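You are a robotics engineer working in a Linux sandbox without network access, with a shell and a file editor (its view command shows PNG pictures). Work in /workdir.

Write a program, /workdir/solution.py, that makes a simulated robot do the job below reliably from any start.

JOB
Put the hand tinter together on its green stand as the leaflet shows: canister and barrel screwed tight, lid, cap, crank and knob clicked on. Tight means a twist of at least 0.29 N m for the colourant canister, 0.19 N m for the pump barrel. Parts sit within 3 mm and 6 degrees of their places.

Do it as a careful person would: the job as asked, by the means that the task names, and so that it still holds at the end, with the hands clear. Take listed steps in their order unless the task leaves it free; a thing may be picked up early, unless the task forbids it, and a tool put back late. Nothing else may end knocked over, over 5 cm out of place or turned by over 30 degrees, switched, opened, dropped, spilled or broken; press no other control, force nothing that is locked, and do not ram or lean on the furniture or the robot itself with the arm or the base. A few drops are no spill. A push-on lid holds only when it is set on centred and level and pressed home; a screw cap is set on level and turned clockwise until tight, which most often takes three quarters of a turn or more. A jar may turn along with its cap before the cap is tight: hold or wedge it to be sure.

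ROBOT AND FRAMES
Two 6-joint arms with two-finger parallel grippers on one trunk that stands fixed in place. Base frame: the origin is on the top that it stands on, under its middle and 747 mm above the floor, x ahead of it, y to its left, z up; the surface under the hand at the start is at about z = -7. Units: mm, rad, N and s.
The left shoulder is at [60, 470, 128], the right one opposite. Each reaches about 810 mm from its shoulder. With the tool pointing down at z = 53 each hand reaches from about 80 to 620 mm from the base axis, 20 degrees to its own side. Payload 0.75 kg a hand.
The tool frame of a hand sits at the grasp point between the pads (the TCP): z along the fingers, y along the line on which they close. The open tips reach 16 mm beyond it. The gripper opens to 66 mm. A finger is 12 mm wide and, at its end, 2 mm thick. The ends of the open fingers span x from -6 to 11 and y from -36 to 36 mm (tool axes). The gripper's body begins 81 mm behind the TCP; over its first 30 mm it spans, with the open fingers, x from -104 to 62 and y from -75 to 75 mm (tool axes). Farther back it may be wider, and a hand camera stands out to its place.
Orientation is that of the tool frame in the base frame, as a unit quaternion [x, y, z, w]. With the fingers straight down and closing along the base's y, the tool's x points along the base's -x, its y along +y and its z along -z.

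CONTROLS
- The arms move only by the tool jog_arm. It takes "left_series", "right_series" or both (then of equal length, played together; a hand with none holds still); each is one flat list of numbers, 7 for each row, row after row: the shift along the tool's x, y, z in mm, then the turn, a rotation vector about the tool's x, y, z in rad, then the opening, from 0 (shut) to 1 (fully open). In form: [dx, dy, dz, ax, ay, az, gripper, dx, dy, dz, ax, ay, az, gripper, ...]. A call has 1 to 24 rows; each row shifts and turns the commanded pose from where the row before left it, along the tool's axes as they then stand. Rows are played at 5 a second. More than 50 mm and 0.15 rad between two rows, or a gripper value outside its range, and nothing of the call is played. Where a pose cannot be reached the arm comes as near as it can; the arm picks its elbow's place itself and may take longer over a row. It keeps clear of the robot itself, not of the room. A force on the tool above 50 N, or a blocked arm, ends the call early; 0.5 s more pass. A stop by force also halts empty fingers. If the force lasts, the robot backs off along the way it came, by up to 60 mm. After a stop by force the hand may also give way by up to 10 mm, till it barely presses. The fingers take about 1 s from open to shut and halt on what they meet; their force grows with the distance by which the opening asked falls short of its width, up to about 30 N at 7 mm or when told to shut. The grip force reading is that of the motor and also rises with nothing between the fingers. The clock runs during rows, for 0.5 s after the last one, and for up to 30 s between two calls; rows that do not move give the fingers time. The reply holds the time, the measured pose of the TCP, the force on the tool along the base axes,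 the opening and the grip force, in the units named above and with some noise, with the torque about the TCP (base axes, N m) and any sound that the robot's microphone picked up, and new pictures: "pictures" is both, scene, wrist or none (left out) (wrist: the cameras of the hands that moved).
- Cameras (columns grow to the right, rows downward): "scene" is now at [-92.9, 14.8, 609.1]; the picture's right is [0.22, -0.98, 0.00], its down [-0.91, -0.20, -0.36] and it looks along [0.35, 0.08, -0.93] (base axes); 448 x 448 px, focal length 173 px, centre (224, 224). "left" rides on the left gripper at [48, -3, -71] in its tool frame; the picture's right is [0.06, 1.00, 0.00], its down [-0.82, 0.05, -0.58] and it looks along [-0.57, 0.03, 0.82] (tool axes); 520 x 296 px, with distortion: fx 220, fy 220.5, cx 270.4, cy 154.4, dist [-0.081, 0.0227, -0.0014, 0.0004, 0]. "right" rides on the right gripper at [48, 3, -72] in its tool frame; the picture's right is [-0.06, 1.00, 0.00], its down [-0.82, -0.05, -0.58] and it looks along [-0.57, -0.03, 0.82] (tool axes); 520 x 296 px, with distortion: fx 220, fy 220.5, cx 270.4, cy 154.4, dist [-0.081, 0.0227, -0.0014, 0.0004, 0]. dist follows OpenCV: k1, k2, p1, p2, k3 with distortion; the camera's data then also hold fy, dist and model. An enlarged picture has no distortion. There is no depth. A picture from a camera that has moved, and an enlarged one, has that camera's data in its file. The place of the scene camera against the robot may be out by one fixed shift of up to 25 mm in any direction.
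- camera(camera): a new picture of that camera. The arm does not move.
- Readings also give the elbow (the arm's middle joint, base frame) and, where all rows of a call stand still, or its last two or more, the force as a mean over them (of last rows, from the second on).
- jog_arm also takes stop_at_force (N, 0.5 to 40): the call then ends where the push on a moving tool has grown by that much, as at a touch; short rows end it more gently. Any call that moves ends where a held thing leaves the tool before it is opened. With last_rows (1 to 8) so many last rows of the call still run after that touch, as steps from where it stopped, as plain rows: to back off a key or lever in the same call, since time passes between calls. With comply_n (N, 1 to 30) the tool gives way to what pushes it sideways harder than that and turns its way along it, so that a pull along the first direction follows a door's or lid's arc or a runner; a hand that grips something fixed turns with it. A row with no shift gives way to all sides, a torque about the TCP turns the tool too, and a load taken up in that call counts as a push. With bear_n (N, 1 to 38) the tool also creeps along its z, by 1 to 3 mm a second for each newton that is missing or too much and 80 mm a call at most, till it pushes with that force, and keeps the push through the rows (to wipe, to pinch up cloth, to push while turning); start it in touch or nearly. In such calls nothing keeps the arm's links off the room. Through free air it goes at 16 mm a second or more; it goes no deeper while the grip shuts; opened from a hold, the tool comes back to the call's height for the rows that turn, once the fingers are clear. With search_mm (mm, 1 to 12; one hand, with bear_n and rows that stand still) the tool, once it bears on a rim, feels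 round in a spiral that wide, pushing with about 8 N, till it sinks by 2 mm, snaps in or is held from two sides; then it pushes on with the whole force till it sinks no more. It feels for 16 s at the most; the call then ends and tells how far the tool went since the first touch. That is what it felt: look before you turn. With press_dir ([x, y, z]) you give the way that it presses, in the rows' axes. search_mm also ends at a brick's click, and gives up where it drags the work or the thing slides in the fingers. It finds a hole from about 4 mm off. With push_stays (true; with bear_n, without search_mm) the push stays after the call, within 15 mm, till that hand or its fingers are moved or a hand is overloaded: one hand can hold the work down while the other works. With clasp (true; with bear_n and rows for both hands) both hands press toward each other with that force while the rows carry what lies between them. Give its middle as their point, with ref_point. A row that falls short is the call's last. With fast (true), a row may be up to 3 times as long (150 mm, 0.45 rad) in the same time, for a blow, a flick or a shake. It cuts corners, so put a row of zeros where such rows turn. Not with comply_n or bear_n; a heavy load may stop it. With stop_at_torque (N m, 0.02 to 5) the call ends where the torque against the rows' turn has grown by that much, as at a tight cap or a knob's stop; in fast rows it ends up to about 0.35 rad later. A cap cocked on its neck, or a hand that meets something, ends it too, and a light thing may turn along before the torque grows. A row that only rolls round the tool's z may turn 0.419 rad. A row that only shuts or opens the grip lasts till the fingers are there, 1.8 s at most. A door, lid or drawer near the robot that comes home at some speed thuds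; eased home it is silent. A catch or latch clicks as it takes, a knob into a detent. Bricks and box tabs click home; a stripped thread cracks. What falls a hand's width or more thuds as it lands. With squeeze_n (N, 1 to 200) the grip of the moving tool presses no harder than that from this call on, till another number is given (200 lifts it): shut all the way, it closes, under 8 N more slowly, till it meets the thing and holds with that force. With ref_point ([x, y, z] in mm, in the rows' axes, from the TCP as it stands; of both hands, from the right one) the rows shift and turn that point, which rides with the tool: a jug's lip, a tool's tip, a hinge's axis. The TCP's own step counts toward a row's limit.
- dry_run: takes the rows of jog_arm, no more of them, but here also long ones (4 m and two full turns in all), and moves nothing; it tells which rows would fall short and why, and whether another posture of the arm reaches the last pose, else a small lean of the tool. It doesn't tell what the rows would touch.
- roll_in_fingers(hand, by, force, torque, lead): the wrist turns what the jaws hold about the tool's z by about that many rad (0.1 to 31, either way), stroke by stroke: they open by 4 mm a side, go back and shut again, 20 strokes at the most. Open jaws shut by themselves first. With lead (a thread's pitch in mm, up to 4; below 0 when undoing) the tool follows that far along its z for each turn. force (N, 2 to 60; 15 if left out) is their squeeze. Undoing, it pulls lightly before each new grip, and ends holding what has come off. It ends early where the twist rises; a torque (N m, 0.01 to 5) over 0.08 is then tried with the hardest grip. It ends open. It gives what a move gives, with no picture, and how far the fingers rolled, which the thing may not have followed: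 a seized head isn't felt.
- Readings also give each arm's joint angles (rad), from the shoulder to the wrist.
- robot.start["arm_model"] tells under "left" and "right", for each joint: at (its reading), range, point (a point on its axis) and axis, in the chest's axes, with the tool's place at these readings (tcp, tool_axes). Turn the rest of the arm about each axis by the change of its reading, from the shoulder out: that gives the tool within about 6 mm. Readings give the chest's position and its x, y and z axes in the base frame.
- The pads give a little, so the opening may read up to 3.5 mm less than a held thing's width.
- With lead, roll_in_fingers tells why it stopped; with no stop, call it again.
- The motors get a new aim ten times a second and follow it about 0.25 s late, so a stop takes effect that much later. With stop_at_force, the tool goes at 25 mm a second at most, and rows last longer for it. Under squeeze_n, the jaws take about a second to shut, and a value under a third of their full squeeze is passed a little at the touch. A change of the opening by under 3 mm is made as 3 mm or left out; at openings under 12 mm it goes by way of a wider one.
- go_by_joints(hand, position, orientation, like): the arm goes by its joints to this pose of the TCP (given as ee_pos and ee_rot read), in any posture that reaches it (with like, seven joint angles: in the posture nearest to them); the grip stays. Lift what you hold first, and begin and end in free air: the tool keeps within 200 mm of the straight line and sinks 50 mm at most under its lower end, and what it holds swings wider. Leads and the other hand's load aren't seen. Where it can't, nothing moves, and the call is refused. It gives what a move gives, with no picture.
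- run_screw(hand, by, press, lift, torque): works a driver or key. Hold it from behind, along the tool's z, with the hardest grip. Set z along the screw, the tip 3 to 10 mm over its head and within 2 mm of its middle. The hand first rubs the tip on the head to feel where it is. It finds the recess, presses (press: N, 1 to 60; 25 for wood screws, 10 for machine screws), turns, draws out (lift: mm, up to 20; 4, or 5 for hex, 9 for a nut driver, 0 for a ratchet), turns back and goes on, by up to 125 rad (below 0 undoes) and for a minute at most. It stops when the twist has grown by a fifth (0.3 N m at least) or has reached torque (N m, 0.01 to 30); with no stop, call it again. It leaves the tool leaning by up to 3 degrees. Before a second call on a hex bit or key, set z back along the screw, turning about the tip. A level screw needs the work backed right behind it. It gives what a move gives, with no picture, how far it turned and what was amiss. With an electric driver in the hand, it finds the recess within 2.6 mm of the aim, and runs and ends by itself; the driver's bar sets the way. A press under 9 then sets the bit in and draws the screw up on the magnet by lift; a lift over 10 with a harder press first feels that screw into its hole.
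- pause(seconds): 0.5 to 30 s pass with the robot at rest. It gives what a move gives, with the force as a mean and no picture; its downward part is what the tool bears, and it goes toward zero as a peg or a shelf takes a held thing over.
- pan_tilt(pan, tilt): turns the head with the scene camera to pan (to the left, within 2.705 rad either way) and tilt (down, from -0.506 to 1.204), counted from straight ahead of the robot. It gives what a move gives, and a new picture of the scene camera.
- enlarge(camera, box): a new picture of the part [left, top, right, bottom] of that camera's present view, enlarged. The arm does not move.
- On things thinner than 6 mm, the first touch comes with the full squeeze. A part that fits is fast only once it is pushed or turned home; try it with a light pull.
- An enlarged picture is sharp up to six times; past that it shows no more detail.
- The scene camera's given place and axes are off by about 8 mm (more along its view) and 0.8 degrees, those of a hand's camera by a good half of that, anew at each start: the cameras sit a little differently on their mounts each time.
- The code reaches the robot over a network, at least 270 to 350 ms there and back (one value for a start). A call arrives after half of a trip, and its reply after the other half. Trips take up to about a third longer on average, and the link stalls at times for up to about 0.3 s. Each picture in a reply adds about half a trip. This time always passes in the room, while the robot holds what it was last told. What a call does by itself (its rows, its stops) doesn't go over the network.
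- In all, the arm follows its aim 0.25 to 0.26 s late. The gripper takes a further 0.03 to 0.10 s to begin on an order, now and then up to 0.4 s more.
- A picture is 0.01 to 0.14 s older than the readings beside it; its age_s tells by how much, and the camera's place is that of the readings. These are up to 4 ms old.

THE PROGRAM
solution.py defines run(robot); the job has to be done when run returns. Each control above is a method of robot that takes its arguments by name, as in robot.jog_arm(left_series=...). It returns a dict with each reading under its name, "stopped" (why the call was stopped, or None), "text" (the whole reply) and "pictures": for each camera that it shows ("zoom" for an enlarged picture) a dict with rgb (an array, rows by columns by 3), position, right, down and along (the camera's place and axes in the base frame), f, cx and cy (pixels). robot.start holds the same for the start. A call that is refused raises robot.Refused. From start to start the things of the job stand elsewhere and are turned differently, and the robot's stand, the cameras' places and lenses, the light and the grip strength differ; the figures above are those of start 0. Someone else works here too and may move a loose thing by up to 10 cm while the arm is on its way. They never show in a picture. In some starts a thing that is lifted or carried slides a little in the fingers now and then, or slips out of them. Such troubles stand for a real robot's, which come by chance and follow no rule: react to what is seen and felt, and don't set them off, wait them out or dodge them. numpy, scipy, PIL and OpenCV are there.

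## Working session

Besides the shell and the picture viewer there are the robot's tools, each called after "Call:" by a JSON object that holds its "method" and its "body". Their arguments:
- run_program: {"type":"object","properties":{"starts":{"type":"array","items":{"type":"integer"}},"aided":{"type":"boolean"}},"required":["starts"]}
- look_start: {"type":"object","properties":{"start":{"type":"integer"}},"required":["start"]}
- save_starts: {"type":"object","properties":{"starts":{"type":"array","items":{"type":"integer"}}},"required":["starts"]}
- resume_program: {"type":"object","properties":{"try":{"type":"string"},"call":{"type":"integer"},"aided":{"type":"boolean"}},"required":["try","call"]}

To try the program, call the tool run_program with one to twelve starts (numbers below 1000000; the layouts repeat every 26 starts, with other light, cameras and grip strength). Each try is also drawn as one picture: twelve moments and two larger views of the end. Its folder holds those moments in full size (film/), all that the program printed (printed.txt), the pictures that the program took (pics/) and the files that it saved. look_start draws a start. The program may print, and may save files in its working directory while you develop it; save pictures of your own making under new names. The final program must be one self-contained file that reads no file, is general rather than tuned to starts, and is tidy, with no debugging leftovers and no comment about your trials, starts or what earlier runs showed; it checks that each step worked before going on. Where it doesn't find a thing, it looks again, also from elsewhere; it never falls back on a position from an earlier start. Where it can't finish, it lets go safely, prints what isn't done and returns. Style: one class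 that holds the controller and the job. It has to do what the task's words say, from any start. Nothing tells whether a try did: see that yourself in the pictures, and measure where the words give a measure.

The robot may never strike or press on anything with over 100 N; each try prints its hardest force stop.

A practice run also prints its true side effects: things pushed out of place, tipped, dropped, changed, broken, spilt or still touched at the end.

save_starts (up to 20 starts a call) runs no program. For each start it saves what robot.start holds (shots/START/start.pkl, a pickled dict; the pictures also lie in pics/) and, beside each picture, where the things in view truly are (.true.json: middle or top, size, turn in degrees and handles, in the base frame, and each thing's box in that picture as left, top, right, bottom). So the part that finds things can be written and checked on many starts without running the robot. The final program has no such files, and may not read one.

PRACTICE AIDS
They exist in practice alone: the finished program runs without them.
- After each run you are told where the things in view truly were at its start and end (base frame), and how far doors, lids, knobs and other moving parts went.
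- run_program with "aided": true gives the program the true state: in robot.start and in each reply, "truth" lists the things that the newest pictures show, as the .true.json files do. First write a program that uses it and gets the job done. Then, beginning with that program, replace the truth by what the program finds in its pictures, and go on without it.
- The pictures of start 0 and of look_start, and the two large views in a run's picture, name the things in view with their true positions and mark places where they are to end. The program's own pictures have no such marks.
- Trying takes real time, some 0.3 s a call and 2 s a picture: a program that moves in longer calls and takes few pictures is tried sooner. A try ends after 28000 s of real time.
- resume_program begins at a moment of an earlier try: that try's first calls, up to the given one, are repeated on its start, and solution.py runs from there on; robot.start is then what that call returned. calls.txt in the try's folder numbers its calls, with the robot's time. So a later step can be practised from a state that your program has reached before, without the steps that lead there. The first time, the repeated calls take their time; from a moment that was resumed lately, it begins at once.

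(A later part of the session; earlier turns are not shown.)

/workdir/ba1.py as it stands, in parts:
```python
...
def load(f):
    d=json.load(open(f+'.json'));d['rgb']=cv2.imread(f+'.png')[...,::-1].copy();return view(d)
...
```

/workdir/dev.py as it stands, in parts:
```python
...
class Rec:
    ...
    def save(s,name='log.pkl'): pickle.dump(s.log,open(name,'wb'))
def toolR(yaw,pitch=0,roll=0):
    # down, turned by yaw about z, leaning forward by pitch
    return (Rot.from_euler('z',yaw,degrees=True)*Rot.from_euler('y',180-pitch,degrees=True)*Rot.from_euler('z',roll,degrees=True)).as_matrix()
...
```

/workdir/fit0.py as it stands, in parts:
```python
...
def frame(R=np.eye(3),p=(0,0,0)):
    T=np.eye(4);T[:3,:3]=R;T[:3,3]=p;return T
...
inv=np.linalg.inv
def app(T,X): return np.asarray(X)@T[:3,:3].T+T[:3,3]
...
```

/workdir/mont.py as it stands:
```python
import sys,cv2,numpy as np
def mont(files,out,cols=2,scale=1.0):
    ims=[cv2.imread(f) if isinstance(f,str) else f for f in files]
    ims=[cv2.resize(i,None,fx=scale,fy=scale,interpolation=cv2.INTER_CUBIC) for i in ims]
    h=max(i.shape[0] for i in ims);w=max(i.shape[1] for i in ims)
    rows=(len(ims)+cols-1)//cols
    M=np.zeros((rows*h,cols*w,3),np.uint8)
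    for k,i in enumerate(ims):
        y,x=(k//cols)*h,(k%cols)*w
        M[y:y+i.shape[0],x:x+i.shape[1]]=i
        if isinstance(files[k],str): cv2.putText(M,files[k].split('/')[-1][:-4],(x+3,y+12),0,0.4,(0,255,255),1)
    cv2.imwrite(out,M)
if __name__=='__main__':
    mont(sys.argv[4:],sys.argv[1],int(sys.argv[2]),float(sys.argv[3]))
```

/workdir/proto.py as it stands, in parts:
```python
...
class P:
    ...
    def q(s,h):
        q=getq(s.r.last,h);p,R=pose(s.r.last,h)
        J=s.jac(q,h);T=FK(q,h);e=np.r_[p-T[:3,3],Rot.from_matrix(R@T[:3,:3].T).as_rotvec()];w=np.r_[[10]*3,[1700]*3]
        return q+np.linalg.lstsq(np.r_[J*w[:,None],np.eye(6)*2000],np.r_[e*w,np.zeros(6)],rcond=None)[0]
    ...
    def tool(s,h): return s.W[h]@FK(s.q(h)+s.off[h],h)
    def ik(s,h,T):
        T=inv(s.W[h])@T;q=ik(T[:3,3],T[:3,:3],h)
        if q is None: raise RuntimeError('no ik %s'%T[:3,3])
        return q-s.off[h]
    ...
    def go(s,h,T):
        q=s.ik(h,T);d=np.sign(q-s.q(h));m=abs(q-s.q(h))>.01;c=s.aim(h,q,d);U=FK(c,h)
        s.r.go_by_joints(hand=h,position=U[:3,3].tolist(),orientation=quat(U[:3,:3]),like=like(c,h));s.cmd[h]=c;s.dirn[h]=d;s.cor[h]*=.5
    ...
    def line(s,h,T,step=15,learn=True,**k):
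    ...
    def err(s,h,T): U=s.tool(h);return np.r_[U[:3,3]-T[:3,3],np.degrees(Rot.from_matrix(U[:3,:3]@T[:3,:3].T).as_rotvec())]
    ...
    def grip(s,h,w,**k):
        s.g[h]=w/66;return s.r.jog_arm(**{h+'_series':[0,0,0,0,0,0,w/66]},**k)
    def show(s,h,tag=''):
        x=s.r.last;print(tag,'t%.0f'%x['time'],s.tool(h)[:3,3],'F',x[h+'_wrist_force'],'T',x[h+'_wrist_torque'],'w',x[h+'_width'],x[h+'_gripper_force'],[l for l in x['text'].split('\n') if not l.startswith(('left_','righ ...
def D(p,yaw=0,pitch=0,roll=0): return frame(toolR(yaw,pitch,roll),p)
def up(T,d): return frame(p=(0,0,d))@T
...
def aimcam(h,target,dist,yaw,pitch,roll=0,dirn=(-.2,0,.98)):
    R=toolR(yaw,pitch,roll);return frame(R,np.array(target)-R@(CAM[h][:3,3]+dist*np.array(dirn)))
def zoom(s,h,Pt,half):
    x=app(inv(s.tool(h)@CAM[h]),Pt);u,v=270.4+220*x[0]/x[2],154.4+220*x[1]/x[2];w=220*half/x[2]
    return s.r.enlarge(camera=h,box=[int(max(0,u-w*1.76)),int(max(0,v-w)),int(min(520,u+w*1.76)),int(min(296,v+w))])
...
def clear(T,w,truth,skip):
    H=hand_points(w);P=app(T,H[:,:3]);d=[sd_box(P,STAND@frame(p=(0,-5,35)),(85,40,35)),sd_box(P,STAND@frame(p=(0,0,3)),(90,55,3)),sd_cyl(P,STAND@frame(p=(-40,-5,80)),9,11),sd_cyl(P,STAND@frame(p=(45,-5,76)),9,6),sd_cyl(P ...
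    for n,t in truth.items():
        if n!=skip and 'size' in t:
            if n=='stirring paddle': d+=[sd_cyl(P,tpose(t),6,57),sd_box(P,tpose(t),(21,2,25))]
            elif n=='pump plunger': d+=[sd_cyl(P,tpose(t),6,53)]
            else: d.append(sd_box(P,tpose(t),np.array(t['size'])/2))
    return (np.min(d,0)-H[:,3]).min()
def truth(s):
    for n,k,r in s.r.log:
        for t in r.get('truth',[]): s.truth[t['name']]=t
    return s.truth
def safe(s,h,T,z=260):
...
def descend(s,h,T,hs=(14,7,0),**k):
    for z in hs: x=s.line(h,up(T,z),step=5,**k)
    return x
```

View /tmp/m1.png

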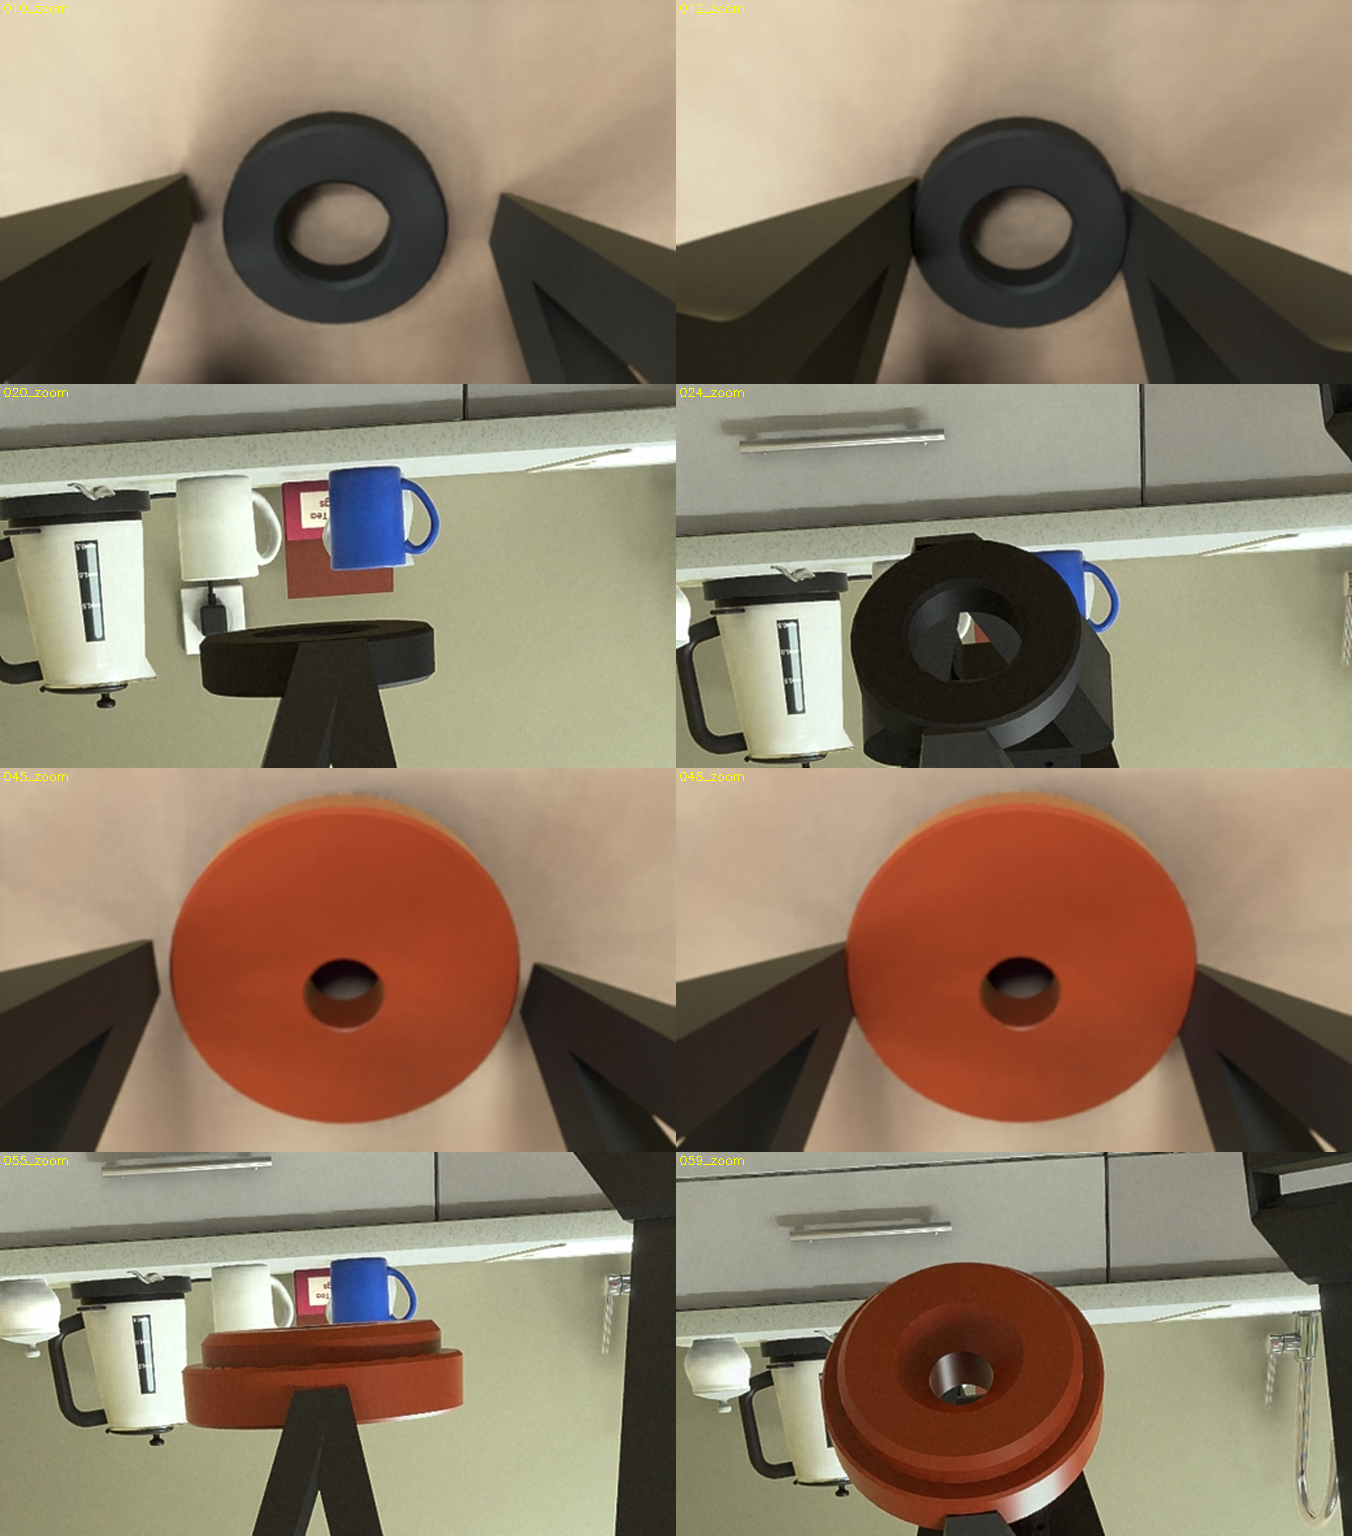

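View /tmp/m2.png

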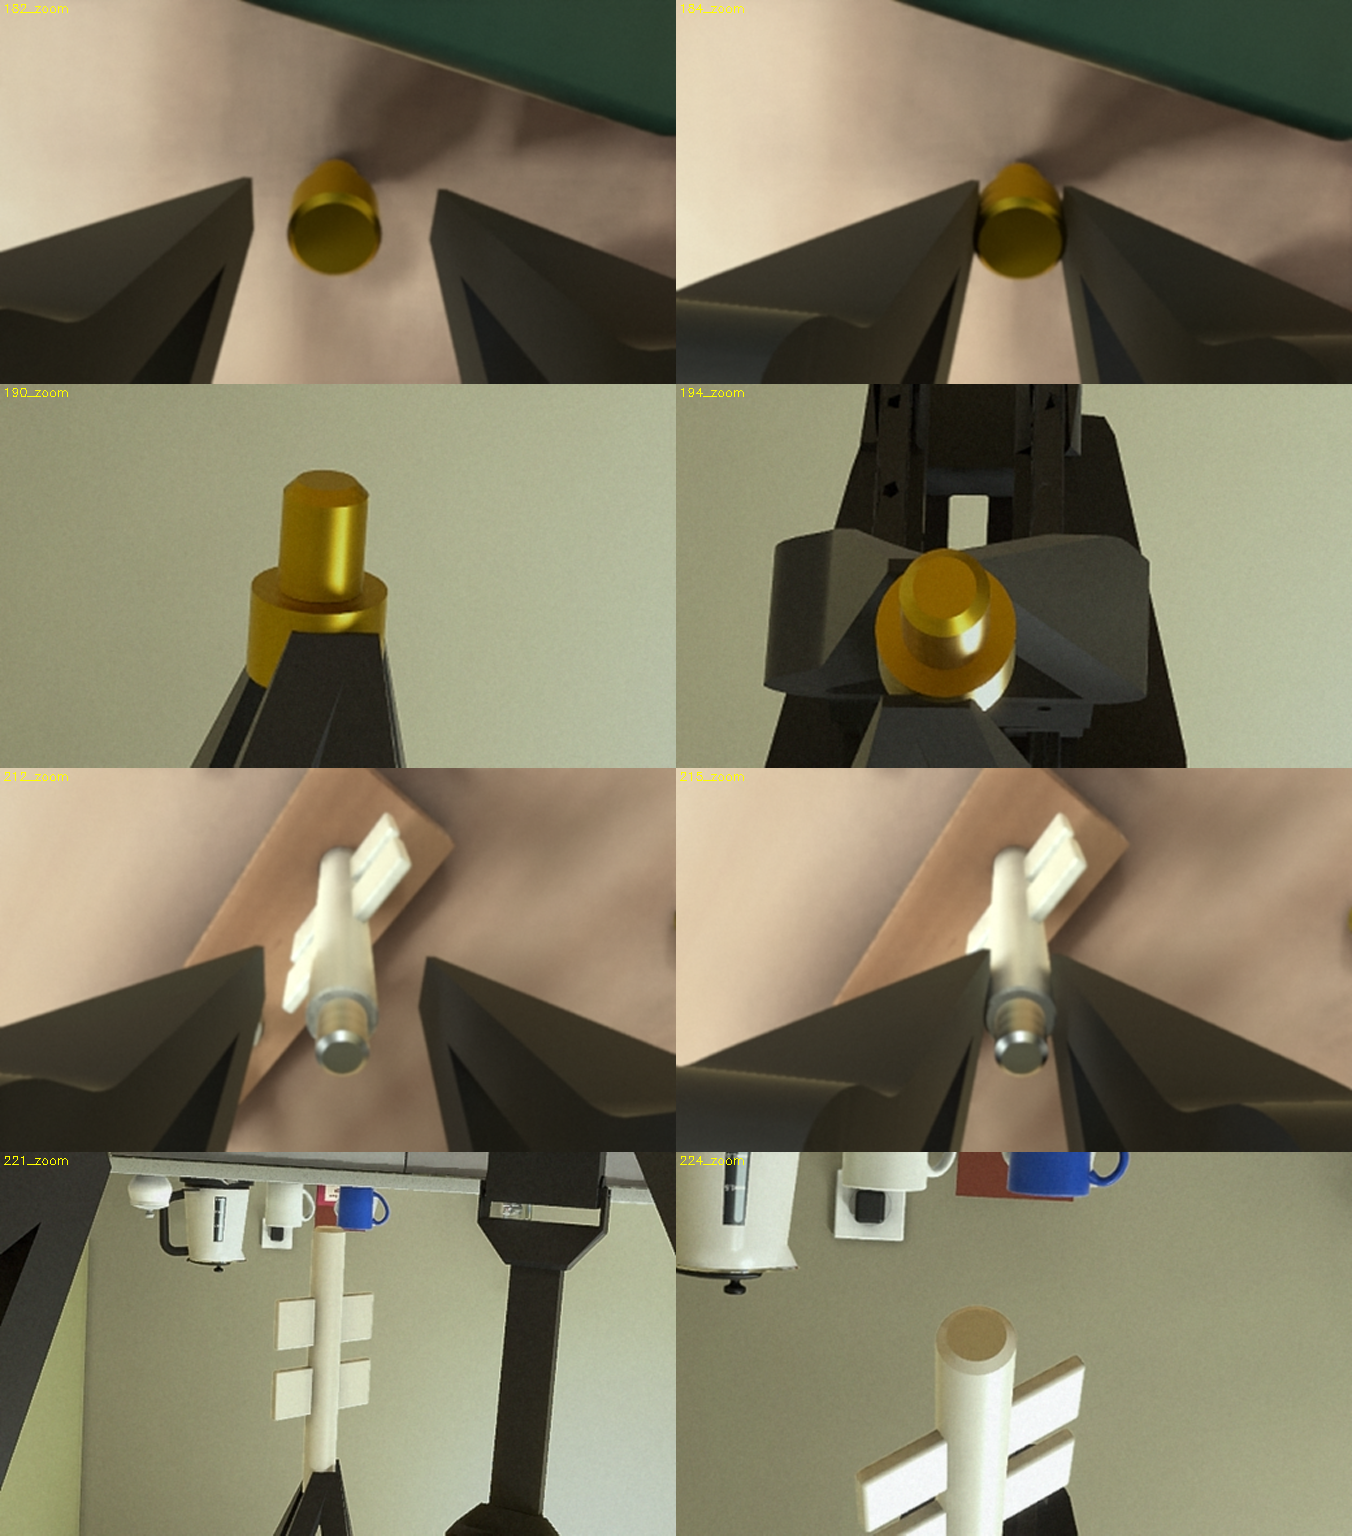

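View /tmp/m3.png

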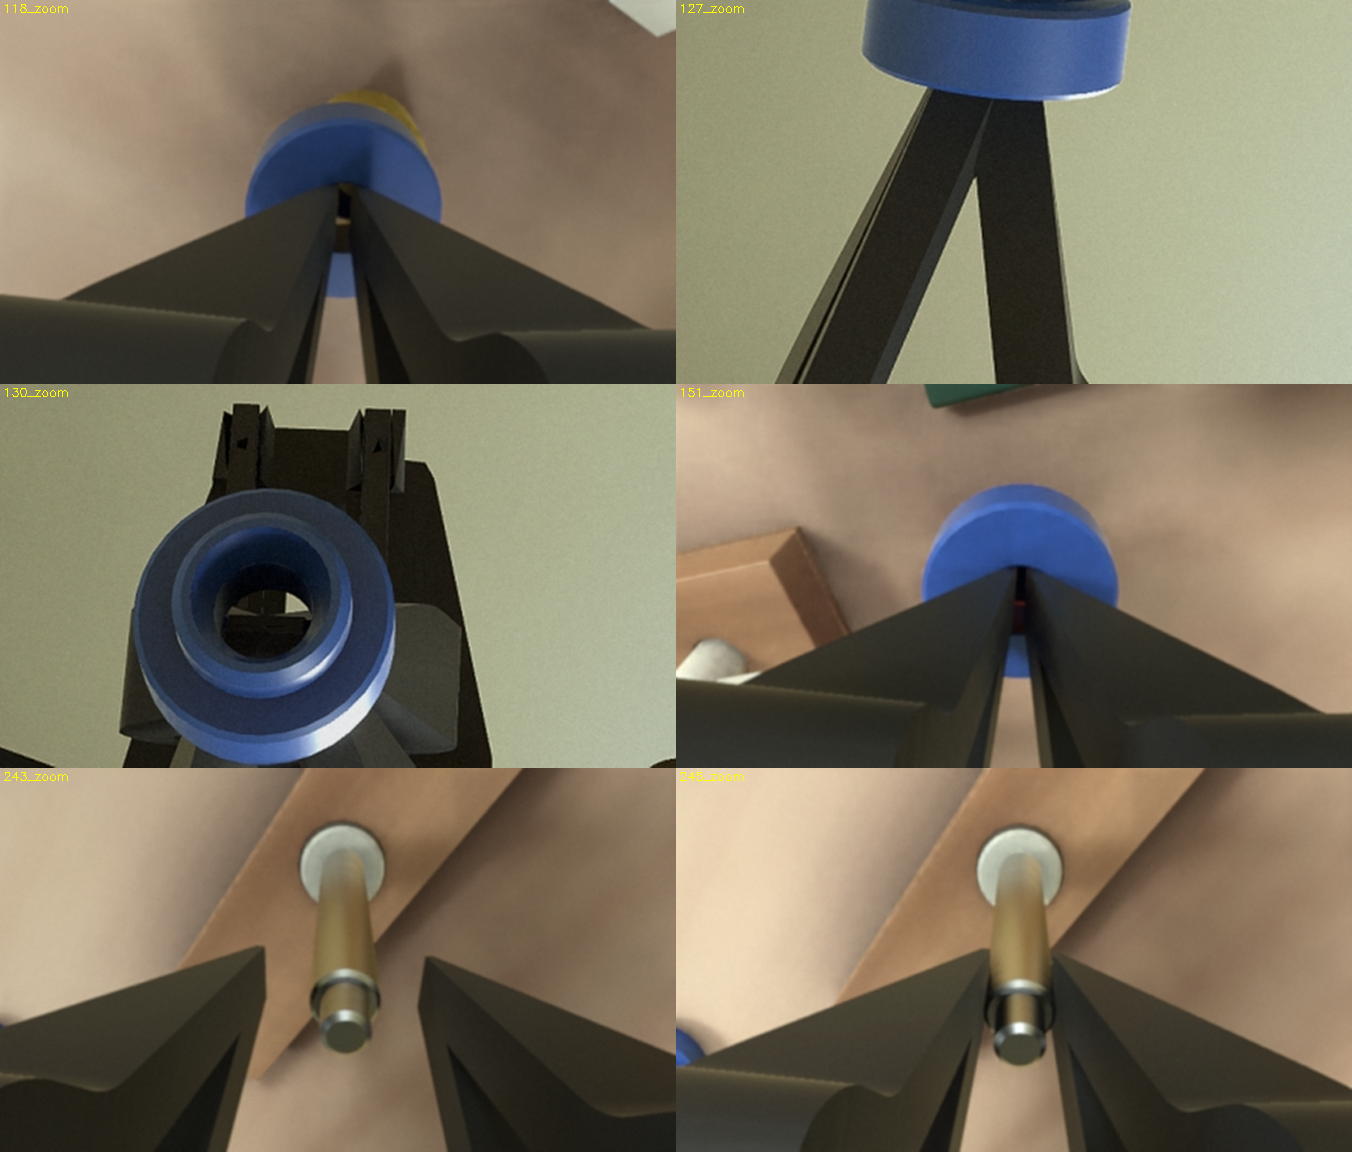

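```bash
cd /workdir
for d in runs/00[3-9]* runs/01[0-2]*; do echo $d $(ls $d/pics/*.png | wc -l); done; ls pics | head; ls runs/003_start0/pics/*.png runs/004_start0/pics/*.png runs/005_start0/pics/*.png | tr '\n' ' '
```

```text
runs/003_start0 12
runs/004_start0 14
runs/005_start0 49
runs/006_start0 27
runs/007_start0 3
runs/008_start0 3
runs/009_start0 3
runs/010_start0 3
runs/011_start0 12
runs/012_start0 3
runs/003_start0/pics/000_left.png runs/003_start0/pics/000_right.png runs/003_start0/pics/000_scene.png runs/003_start0/pics/001_zoom.png runs/003_start0/pics/002_zoom.png runs/003_start0/pics/003_zoom.png runs/003_start0/pics/004_zoom.png runs/003_start0/pics/005_zoom.png runs/003_start0/pics/006_zoom.png runs/003_start0/pics/007_zoom.png runs/003_start0/pics/008_zoom.png runs/003_start0/pics/009_zoom.png runs/004_start0/pics/000_left.png runs/004_start0/pics/000_right.png runs/004_start0/pics/000_scene.png runs/004_start0/pics/031_left.png runs/004_start0/pics/032_zoom.png runs/004_start0/pics/033_left.png runs/004_start0/pics/035_zoom.png runs/004_start0/pics/036_left.png runs/004_start0/pics/037_zoom.png runs/004_start0/pics/038_left.png runs/004_start0/pics/039_zoom.png runs/004_start0/pics/040_left.png runs/004_start0/pics/042_zoom.png runs/004_start0/pics/044_scene.png runs/005_start0/pics/000_left.png runs/005_start0/pics/000_right.png runs/005_start0/pics/000_scene.png runs/005_start0/pics/004_zoom.png runs/005_start0/pics/005_right.png runs/005_start0/pics/008_zoom.png runs/005_start0/pics/009_right.png runs/005_start0/pics/011_zoom.png runs/005_start0/pics/012_right.png runs/005_start0/pics/017_left.png runs/005_start0/pics/021_left.png runs/005_start0/pics/024_left.png runs/005_start0/pics/028_left.png runs/005_start0/pics/032_left.png runs/005_start0/pics/036_left.png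 runs/005_start0/pics/039_left.png runs/005_start0/pics/044_left.png runs/005_start0/pics/048_left.png runs/005_start0/pics/051_left.png runs/005_start0/pics/055_left.png runs/005_start0/pics/058_left.png runs/005_start0/pics/063_left.png runs/005_start0/pics/067_left.png runs/005_start0/pics/071_left.png runs/005_start0/pics/074_left.png runs/005_start0/pics/078_left.png runs/005_start0/pics/082_left.png runs/005_start0/pics/085_left.png runs/005_start0/pics/089_left.png runs/005_start0/pics/093_left.png runs/005_start0/pics/096_left.png runs/005_start0/pics/100_left.png runs/005_start0/pics/103_left.png runs/005_start0/pics/107_left.png runs/005_start0/pics/110_left.png runs/005_start0/pics/114_left.png runs/005_start0/pics/117_left.png runs/005_start0/pics/121_left.png runs/005_start0/pics/124_left.png runs/005_start0/pics/128_left.png runs/005_start0/pics/131_left.png runs/005_start0/pics/135_left.png runs/005_start0/pics/138_left.png runs/005_start0/pics/142_left.png runs/005_start0/pics/145_left.png runs/005_start0/pics/148_left.png runs/005_start0/pics/152_left.png runs/005_start0/pics/155_left.png runs/005_start0/pics/158_left.png 
```

```bash
cd /workdir/runs/003_start0/pics; python3 /workdir/mont.py /tmp/m1.png 3 1.0 00[1-9]_zoom.png; cd ../../004_start0/pics;  python3 /workdir/mont.py /tmp/m2.png 2 1.2 0*_zoom.png 044_scene.png
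```

```text
(no output)
```

View /tmp/m1.png

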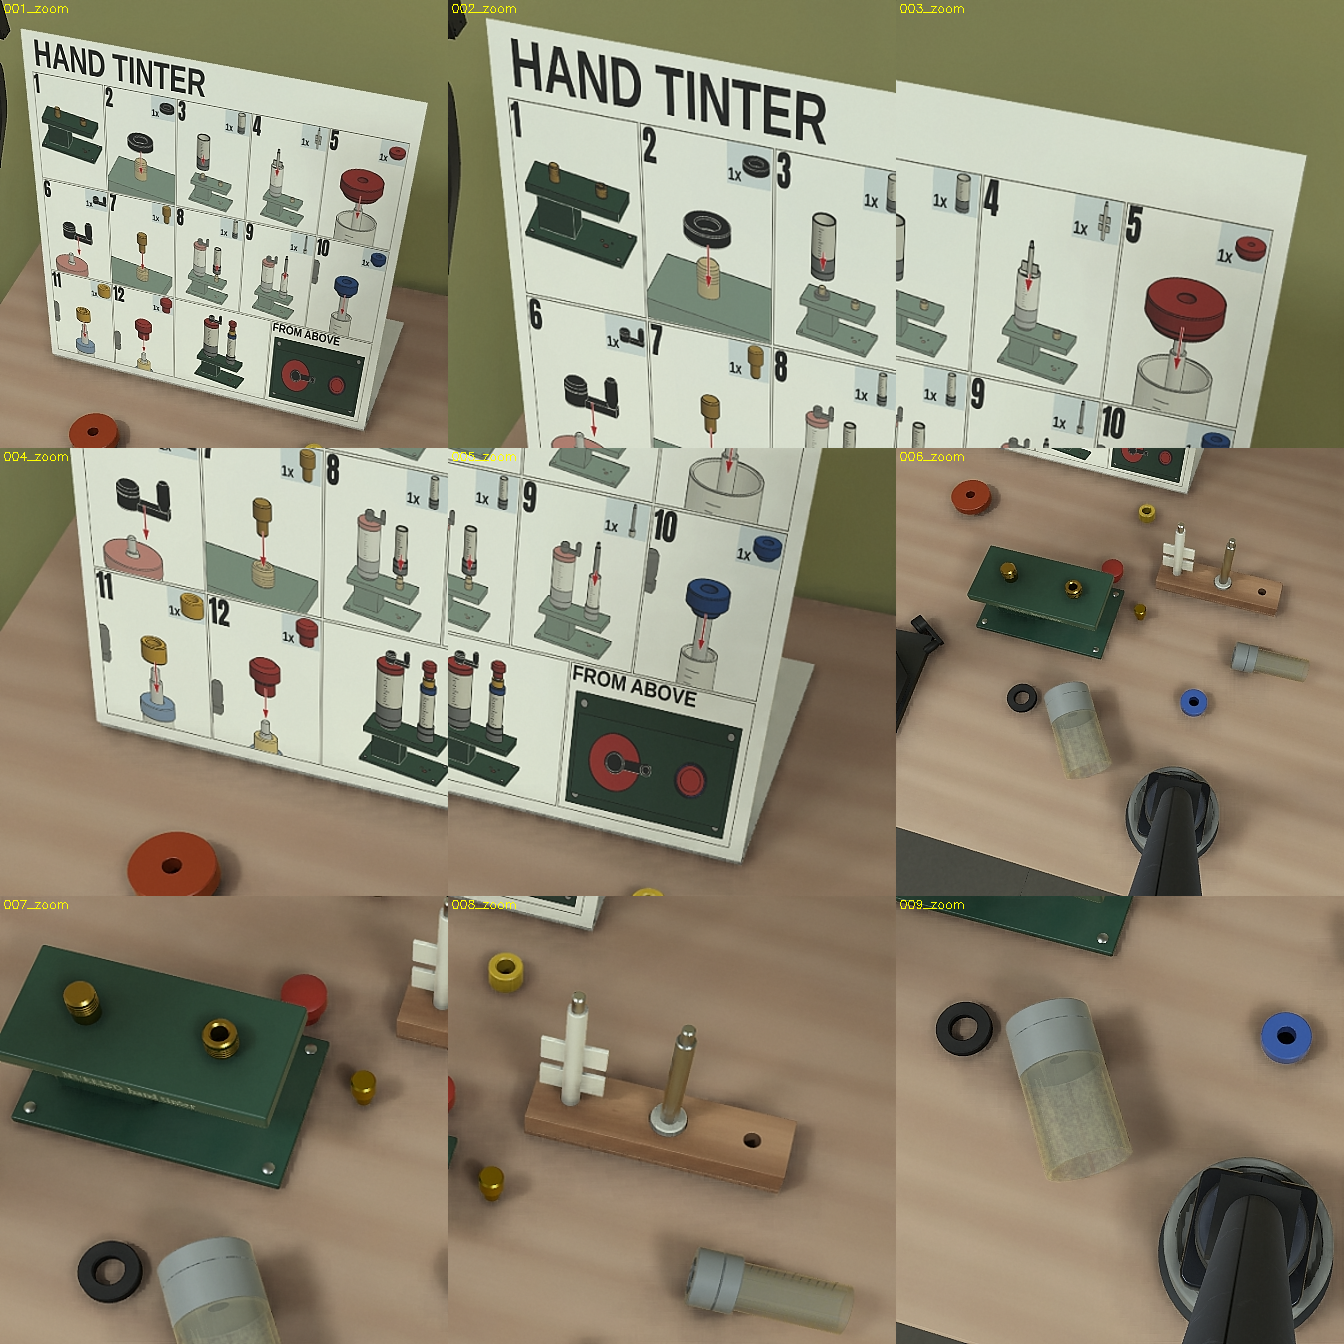

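View /tmp/m2.png

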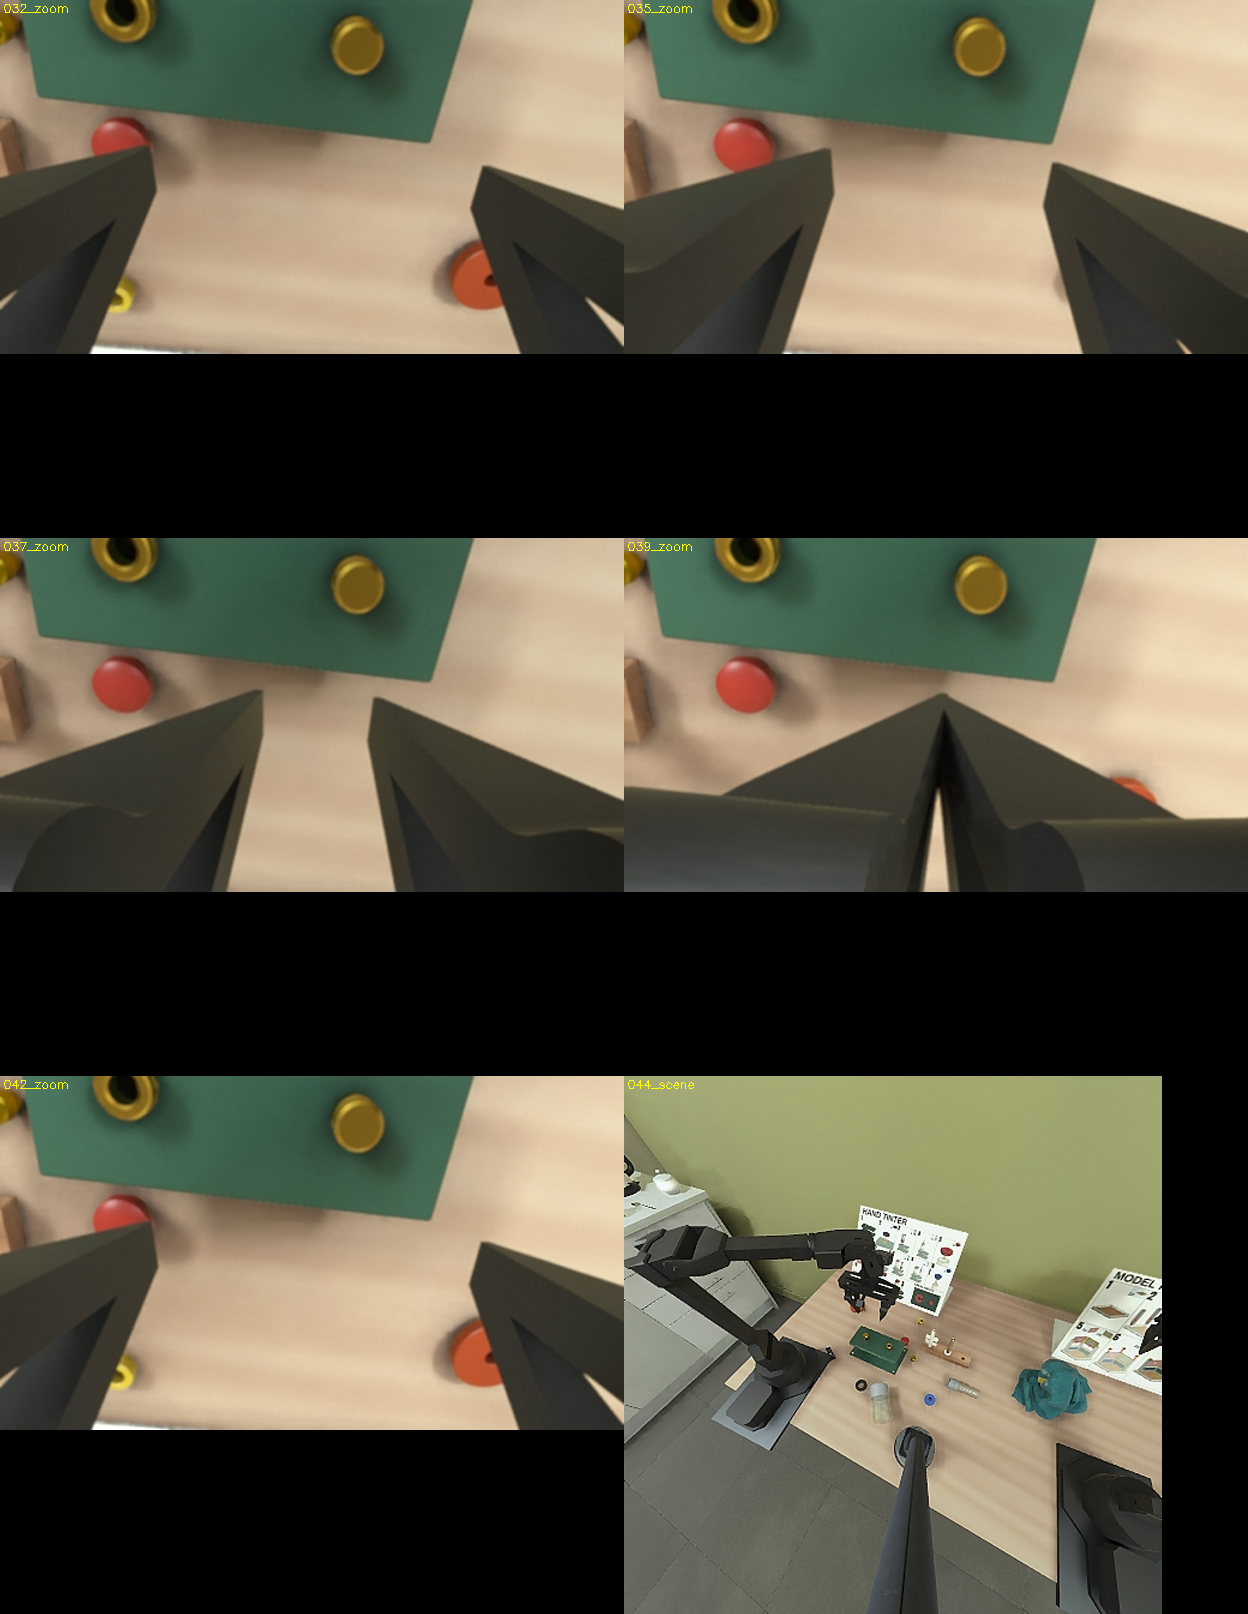

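```bash
cd /workdir; cat > solution.py <<'E'
import sys; sys.path.insert(0,'/workdir')
from proto import *
def run(robot):
    s=P(robot);s.truth={};h='left';t0=time.time();tr=dict(truth(s));TIP=18.5
    try:
        c=np.array([230,130,250.]);V=aimcam('right',c+[0,0,-20],260,90,80,0);PK=aimcam('right',c+[100,-250,60],260,60,60,0)
        cr=np.array(tr['stirring crank']['centre'])
        for yaw,pitch in((-50,0),(40,0),(-140,0),(-50,-25),(100,0)):
            try: s.go(h,up(aimcam(h,cr,190,yaw,pitch),0));s.r.pause(seconds=.5);zoom(s,h,cr,42)
            except Exception as e: print(e)
        for name,ztip,dia,half in(('plunger knob',19,30,25),('dose collar',7,24,25),('barrel cap',10.5,34,25),('colourant canister',20,56,65),('pump barrel',10,36,60),('pump plunger',88,12,70)):
            t=tr[name];w=min(66,dia+16);best=None;lying=t['tilt']>45
            for yaw in ([t['yaw']-360,t['yaw']-180,t['yaw'],t['yaw']+180] if lying else range(-180,180,10)):
                T=D([*t['centre'][:2],-7+ztip+TIP],yaw)@frame(p=(-2,0,0))
                try: q=s.ik(h,T)
                except RuntimeError: continue
                sc=min(clear(T,w,tr,name) if not lying else 15,15)-abs(q[5])
                if best is None or sc>best[0]: best=(sc,T,yaw)
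            if best is None: print('no way',name);continue
            sc,T,yaw=best;print(name,sc,yaw)
            s.go('right',PK)
            s.grip(h,w);safe(s,h,up(T,25));descend(s,h,T);print(s.err(h,T));s.r.enlarge(camera=h,box=[70,0,470,228] if lying else [140,40,400,188])
            s.grip(h,0);s.show(h,'grip')
            s.line(h,up(T,30),step=8)
            safe(s,h,D(c,0));s.go('right',V);s.r.pause(seconds=.5);zoom(s,'right',c+[0,0,-55 if 'r plunger' in name or name=='pump plunger' else -12],half)
            tt=truth(s)[name];print('in hand',app(inv(s.tool(h)),tt['centre']),tt,s.r.last['left_width'])
            if lying:
                for a in(75,-75): s.go(h,D(c,a));s.r.pause(seconds=.5);zoom(s,'right',c+[0,0,-12],half)
            else:
                s.go(h,D(c+[0,0 if half<50 else 60,-20],-90,50,90));s.r.pause(seconds=.5);zoom(s,'right',app(s.tool(h),(0,0,12 if half<50 else 90)),half if half<50 else 30)
            s.go('right',PK)
            safe(s,h,up(T,40));descend(s,h,T,(30,20,12,5,0));s.grip(h,w);s.show(h,'put');s.line(h,up(T,50));print('real',time.time()-t0)
    finally: s.r.save()
E
python3 - <<'E'
import sys; sys.path.insert(0,'/workdir')
from proto import *
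c=np.array([230,130,250.])
T=aimcam('right',c+[100,-250,60],260,60,60,0);print(T[:3,3],np.degrees(ik(T[:3,3],T[:3,:3],'right')))
for yaw,pitch in((-50,0),(40,0),(-140,0),(-50,-25),(100,0)):
    T=aimcam('left',[167,374,1],190,yaw,pitch);q=ik(T[:3,3],T[:3,:3],'left');print(T[:3,3],None if q is None else np.degrees(q))
print(ik([218,-85,21],toolR(-91),'left'))
E
```

```text
[ 251.2 -260.9  397.1] [ 29.5 -42.7 111.6  30.9  58.9 -33.5]
[174.8 368.1 115.2] [-41.6 -37.  144.2  -0.   72.9   8.4]
[172.9 381.8 115.2] [-38.  -39.6 145.5   0.   74.1 -78. ]
[161.1 366.2 115.3] [-45.8 -39.2 145.3  -0.   73.9  94.2]
[205.2 331.8 100.5] [-45.5  -6.4 126.7   1.9  84.7   3.9]
[163.2 383.  115.2] [ -40.1  -41.7  146.5    0.    75.2 -140.1]
[-1.3  1.   0.7 -0.   1.5  0.3]
```

Call:
{"method": "run_program", "body": {"starts": [0], "aided": true}}

```text
start 0: the program crashed; ended at 231 s after 142 calls; force stops 0; side effects: none; picture: runs/014_start0/film.png
truly, at the start (base frame, mm): canister seal middle [108.0, 219.0, -3.0], turned 175.0 degrees; stirring paddle middle [330.0, 59.0, 53.0], turned -94.0 degrees; pump valve middle [259.0, 96.0, 5.0], turned 145.0 degrees; pump plunger middle [326.0, -6.0, 50.0], turned -94.0 degrees; dose collar middle [431.0, 124.0, 0.0], turned -102.0 degrees; colourant canister middle [74.0, 133.0, 21.0], turned 30.0 degrees; canister lid middle [403.0, 389.0, 1.0], turned -79.0 degrees; stirring crank middle [167.0, 374.0, 1.0], turned -126.0 degrees; pump barrel middle [218.0, -85.0, 10.0], turned -91.0 degrees; barrel cap middle [145.0, 1.0, 1.0], turned 88.0 degrees; plunger knob middle [315.0, 148.0, 6.0], turned 84.0 degrees; leaflet middle [544.0, -561.0, 125.0], turned -94.0 degrees; teal t-shirt middle [323.0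, -337.0, 24.0], its own corners (two of the hem, then the upper outer ends) [[244.0, -337.0, -6.0], [316.0, -333.0, -6.0], [366.0, -439.0, -6.0], [273.0, -257.0, -6.0]], the middle of its top edge [405.0, -365.0, -3.0], 20% lying open; leaflet middle [600.0, 272.0, 125.0], turned -95.0 degrees
truly, at the end (base frame, mm): stirring paddle middle [330.0, 59.0, 53.0], turned -94.0 degrees; pump valve middle [259.0, 96.0, 5.0], turned 145.0 degrees; pump plunger middle [326.0, -6.0, 50.0], turned -94.0 degrees; dose collar middle [432.0, 124.0, 0.0], turned -103.0 degrees; colourant canister middle [-28.0, 235.0, 21.0], turned -92.0 degrees; canister lid middle [403.0, 389.0, 1.0], turned -79.0 degrees; pump barrel middle [218.0, -85.0, 10.0], turned -91.0 degrees; barrel cap middle [144.0, 1.0, 1.0], turned 87.0 degrees; plunger knob middle [316.0, 147.0, 6.0], turned 83.0 degrees; teal t-shirt middle [323.0, -337.0, 24.0], its own corners (two of the hem, then the upper outer ends) [[244.0, -337.0, -6.0], [316.0, -333.0, -6.0], [366.0, -439.0, -6.0], [273.0, -257.0, -6.0]], the middle of its top edge [405.0, -365.0, -3.0], 20% lying open
plunger knob 13.168086513026426 -20
[-0.1 -0.3  0.1 -0.1  0.2  0.4]
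grip t36 [316.6 146.6  30.1] F [1.5, -0.8, 4.8] T [0.03, 0.04, -0.01] w 28.3 30.0 []
in hand [ 2.9  0.7 24.9] {'name': 'plunger knob', 'centre': [227.0, 130.0, 225.0], 'size': [30.0, 30.0, 26.0], 'yaw': 103.0, 'tilt': 0, 'foot_top_z': [212.0, 238.0]} 28.3
put t68 [317.4 147.5  29.6] F [1.3, -2.2, 1.7] T [0.01, 0.05, 0.02] w 46.3 0.1 []
real 56.94924330711365
dose collar 1.1997136818596328 -160
[-0.2 -1.1  0.6 -0.1  0.1  0. ]
grip t84 [428.4 123.1  17.6] F [0.3, -1.0, 1.8] T [0.0, 0.06, -0.07] w 22.9 29.9 []
in hand [ 3.3  0.3 19.4] {'name': 'dose collar', 'centre': [227.0, 131.0, 231.0], 'size': [24.0, 24.0, 14.0], 'yaw': 58.0, 'tilt': 1, 'foot_top_z': [224.0, 239.0]} 22.9
put t117 [427.7 124.5  16.7] F [0.3, -1.6, 1.3] T [0.05, -0.01, -0.02] w 39.8 0.0 []
real 98.42962050437927
barrel cap 14.974245991023158 -80
[ 0.2 -0.5  0.   0.1  0.   0.1]
grip t134 [145.7  -0.1  19.2] F [0.4, -2.2, 4.6] T [0.08, 0.02, 0.02] w 32.2 30.2 []
in hand [ 1.5  0.9 19.2] {'name': 'barrel cap', 'centre': [228.0, 131.0, 231.0], 'size': [34.0, 34.0, 17.0], 'yaw': 168.0, 'tilt': 1, 'foot_top_z': [222.0, 240.0]} 32.0
put t166 [145.5  -0.5  22.7] F [0.0, 1.4, 1.7] T [-0.06, 0.01, -0.01] w 50.2 0.1 []
real 142.57523155212402
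colourant canister 13.901943235072702 -150.0
[-1.4 -0.4 -0.3 -0.1  0.  -0.3]
grip t182 [ 70.7 133.   30.4] F [-0.7, -1.4, 2.8] T [0.03, 0.04, 0.01] w 55.1 29.4 []
in hand [ 19.3  30.  244.2] {'name': 'colourant canister', 'centre': [69.0, 135.0, 45.0], 'size': [56.0, 56.0, 105.0], 'yaw': 33.0, 'tilt': 0, 'foot_top_z': [-7.0, 98.0]} 0.0
put t226 [ 73.  132.2  30.1] F [0.2, -0.7, 1.4] T [0.03, 0.01, 0.03] w 66.0 0.1 []
real 186.15627670288086
pump barrel 14.682353793876413 -451.0
Traceback (most recent call last):
  File "solution.py", line 22, in run
    s.grip(h,w);safe(s,h,up(T,25));descend(s,h,T);print(s.err(h,T));s.r.enlarge(camera=h,box=[70,0,470,228] if lying else [140,40,400,188])
                ~~~~^^^^^^^^^^^^^^
  File "/workdir/proto.py", line 108, in safe
    else: raise RuntimeError('unreachable')
          ^^^^^^^^^^^^^^^^^^^^^^^^^^^^^^^^^
RuntimeError: unreachable
```

```bash
cd /workdir; cat > /tmp/t.py <<'E'
import sys; sys.path.insert(0,'/workdir')
from proto import *
L=pickle.load(open('runs/014_start0/log.pkl','rb'))
for i,(n,k,r) in enumerate(L):
    if (108<=i) and 'left_ee_pos' in r:
        print(i,n,k.get('hand',''),len(k.get('left_series',[]))//7,np.round(k.get('left_series',[0])[-1],2),r['time'],r['left_ee_pos'],r['left_width'],r['left_gripper_force'],r['left_wrist_force'],(r['stopped'] or '')[:80],[(t['centre'],t['tilt']) for t in r.get('truth',[]) if 'colourant' in t['name']])
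E
python3 /tmp/t.py; cd runs/014_start0/pics; F=($(ls *zoom.png)); echo ${F[@]}; python3 /workdir/mont.py /tmp/m1.png 2 1.3 ${F[@]:0:5} ${F[17]};  python3 /workdir/mont.py /tmp/m2.png 3 1.0 ${F[@]:5:10}
```

```text
108 jog_arm  5 1.0 171.7 [141.0, -3.6, 259.5] 66.0 0.1 [-0.8, 7.6, -4.0]  [([74.0, 133.0, 21.0], 90)]
109 go_by_joints left 0 0 173.6 [64.1, 130.5, 260.5] 66.0 0.1 [0.5, -4.0, 1.6]  [([74.0, 133.0, 21.0], 90)]
110 jog_arm  7 1.0 175.8 [67.6, 129.5, 56.8] 66.0 0.1 [-0.4, -0.9, 2.3]  [([74.0, 133.0, 21.0], 90)]
111 jog_arm  3 1.0 177.2 [67.7, 126.0, 43.6] 66.0 0.2 [1.3, -0.8, 1.4]  [([74.0, 133.0, 21.0], 90)]
112 jog_arm  2 1.0 178.4 [66.7, 128.7, 37.2] 66.0 0.0 [1.5, -0.5, 2.3]  [([74.0, 133.0, 21.0], 90)]
113 jog_arm  2 1.0 179.6 [65.7, 127.9, 29.8] 66.0 0.1 [-0.3, -1.2, 1.9]  [([74.0, 133.0, 21.0], 90)]
115 jog_arm  1 0.0 181.8 [65.5, 129.3, 29.0] 55.1 29.4 [-0.7, -1.4, 2.8]  [([74.0, 134.0, 21.0], 90)]
116 jog_arm  4 0.0 183.4 [65.6, 129.3, 59.9] 55.1 30.1 [-0.9, -0.2, -2.9]  [([74.0, 134.0, 52.0], 90)]
117 jog_arm  5 0.0 185.2 [64.6, 129.5, 256.5] 51.2 0.0 [-0.1, 2.4, -1.9]  [([74.0, 134.0, 67.0], 88)]
118 go_by_joints left 0 0 186.1 [64.8, 129.9, 257.2] 0.0 20.5 [-0.7, -0.6, 0.2] stopped (left hand): the held thing left the tool; the commanded pose is now the [([69.0, 135.0, 45.0], 0)]
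119 jog_arm  24 0.0 189.5 [141.1, 196.3, 283.1] 0.0 20.4 [-0.1, 0.7, -1.1]  [([69.0, 135.0, 45.0], 0)]
120 jog_arm  16 0.0 193.5 [59.1, 116.5, 289.4] 0.0 20.5 [0.3, 4.2, -3.4]  [([69.0, 135.0, 45.0], 0)]
121 go_by_joints right 0 0 196.0 [58.9, 116.2, 289.9] 0.0 20.8 [0.2, 4.4, -3.1]  [([69.0, 135.0, 45.0], 0)]
122 pause  0 0 197.3 [58.9, 116.2, 289.9] 0.0 20.7 [0.6, 4.6, -3.0]  [([69.0, 135.0, 45.0], 0)]
124 go_by_joints left 0 0 199.7 [343.0, 214.8, 247.1] 0.0 20.2 [0.1, -1.7, 2.5]  [([69.0, 135.0, 45.0], 0)]
125 pause  0 0 201.0 [343.0, 214.8, 247.1] 0.0 20.8 [0.7, -1.4, 2.0]  [([69.0, 135.0, 45.0], 0)]
127 go_by_joints left 0 0 204.4 [232.3, 114.4, 237.5] 0.0 20.4 [3.4, -5.3, 1.6]  [([69.0, 135.0, 45.0], 0)]
128 pause  0 0 205.7 [232.3, 114.4, 237.4] 0.0 20.8 [2.9, -4.6, 1.8]  [([69.0, 135.0, 45.0], 0)]
130 go_by_joints right 0 0 208.7 [232.3, 114.4, 237.5] 0.0 20.5 [2.9, -3.9, 2.2]  [([69.0, 135.0, 45.0], 0)]
131 go_by_joints left 0 0 211.1 [65.6, 119.3, 259.9] 0.0 20.5 [0.3, -3.9, 2.9]  [([69.0, 135.0, 45.0], 0)]
132 jog_arm  7 0.0 213.5 [107.9, 108.1, 109.7] 0.0 20.4 [6.2, -1.8, 23.4]  [([77.0, 124.0, 51.0], 21)]
133 jog_arm  15 0.0 217.3 [60.6, 157.2, 25.3] 0.0 19.7 [0.5, -1.0, 1.7]  [([-28.0, 235.0, 21.0], 90)]
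134 jog_arm  8 0.0 219.7 [53.7, 135.3, 46.9] 0.0 20.8 [0.3, -0.6, -2.1]  [([-28.0, 235.0, 21.0], 90)]
135 jog_arm  4 0.0 221.3 [65.3, 127.9, 41.0] 0.0 20.9 [0.0, 3.6, 0.1]  [([-28.0, 235.0, 21.0], 90)]
136 jog_arm  2 0.0 222.5 [66.4, 126.2, 37.0] 0.0 20.8 [0.0, 0.1, 1.5]  [([-28.0, 235.0, 21.0], 90)]
137 jog_arm  2 0.0 223.8 [67.7, 128.0, 29.5] 0.0 20.2 [0.5, -1.0, 1.4]  [([-28.0, 235.0, 21.0], 90)]
138 jog_arm  1 1.0 225.6 [67.8, 128.5, 28.7] 66.0 0.1 [0.2, -0.7, 1.4]  [([-28.0, 235.0, 21.0], 90)]
139 jog_arm  4 1.0 227.2 [65.7, 124.0, 78.1] 66.0 0.1 [0.6, 1.1, -1.9]  [([-28.0, 235.0, 21.0], 90)]
140 go_by_joints right 0 0 228.2 [65.7, 124.0, 78.2] 66.0 0.2 [-0.3, 0.7, -3.0]  [([-28.0, 235.0, 21.0], 90)]
141 jog_arm  1 0.79 229.4 [65.7, 123.1, 79.8] 52.0 0.0 [0.0, -1.1, -1.6]  [([-28.0, 235.0, 21.0], 90)]
142 jog_arm  4 0.79 231.0 [63.7, 122.4, 257.6] 52.0 0.2 [-0.1, 2.4, -2.1]  [([-28.0, 235.0, 21.0], 90)]
003_zoom.png 007_zoom.png 011_zoom.png 014_zoom.png 018_zoom.png 029_zoom.png 039_zoom.png 043_zoom.png 067_zoom.png 077_zoom.png 081_zoom.png 104_zoom.png 114_zoom.png 117_zoom.png 139_zoom.png 150_zoom.png 153_zoom.png 157_zoom.png
```

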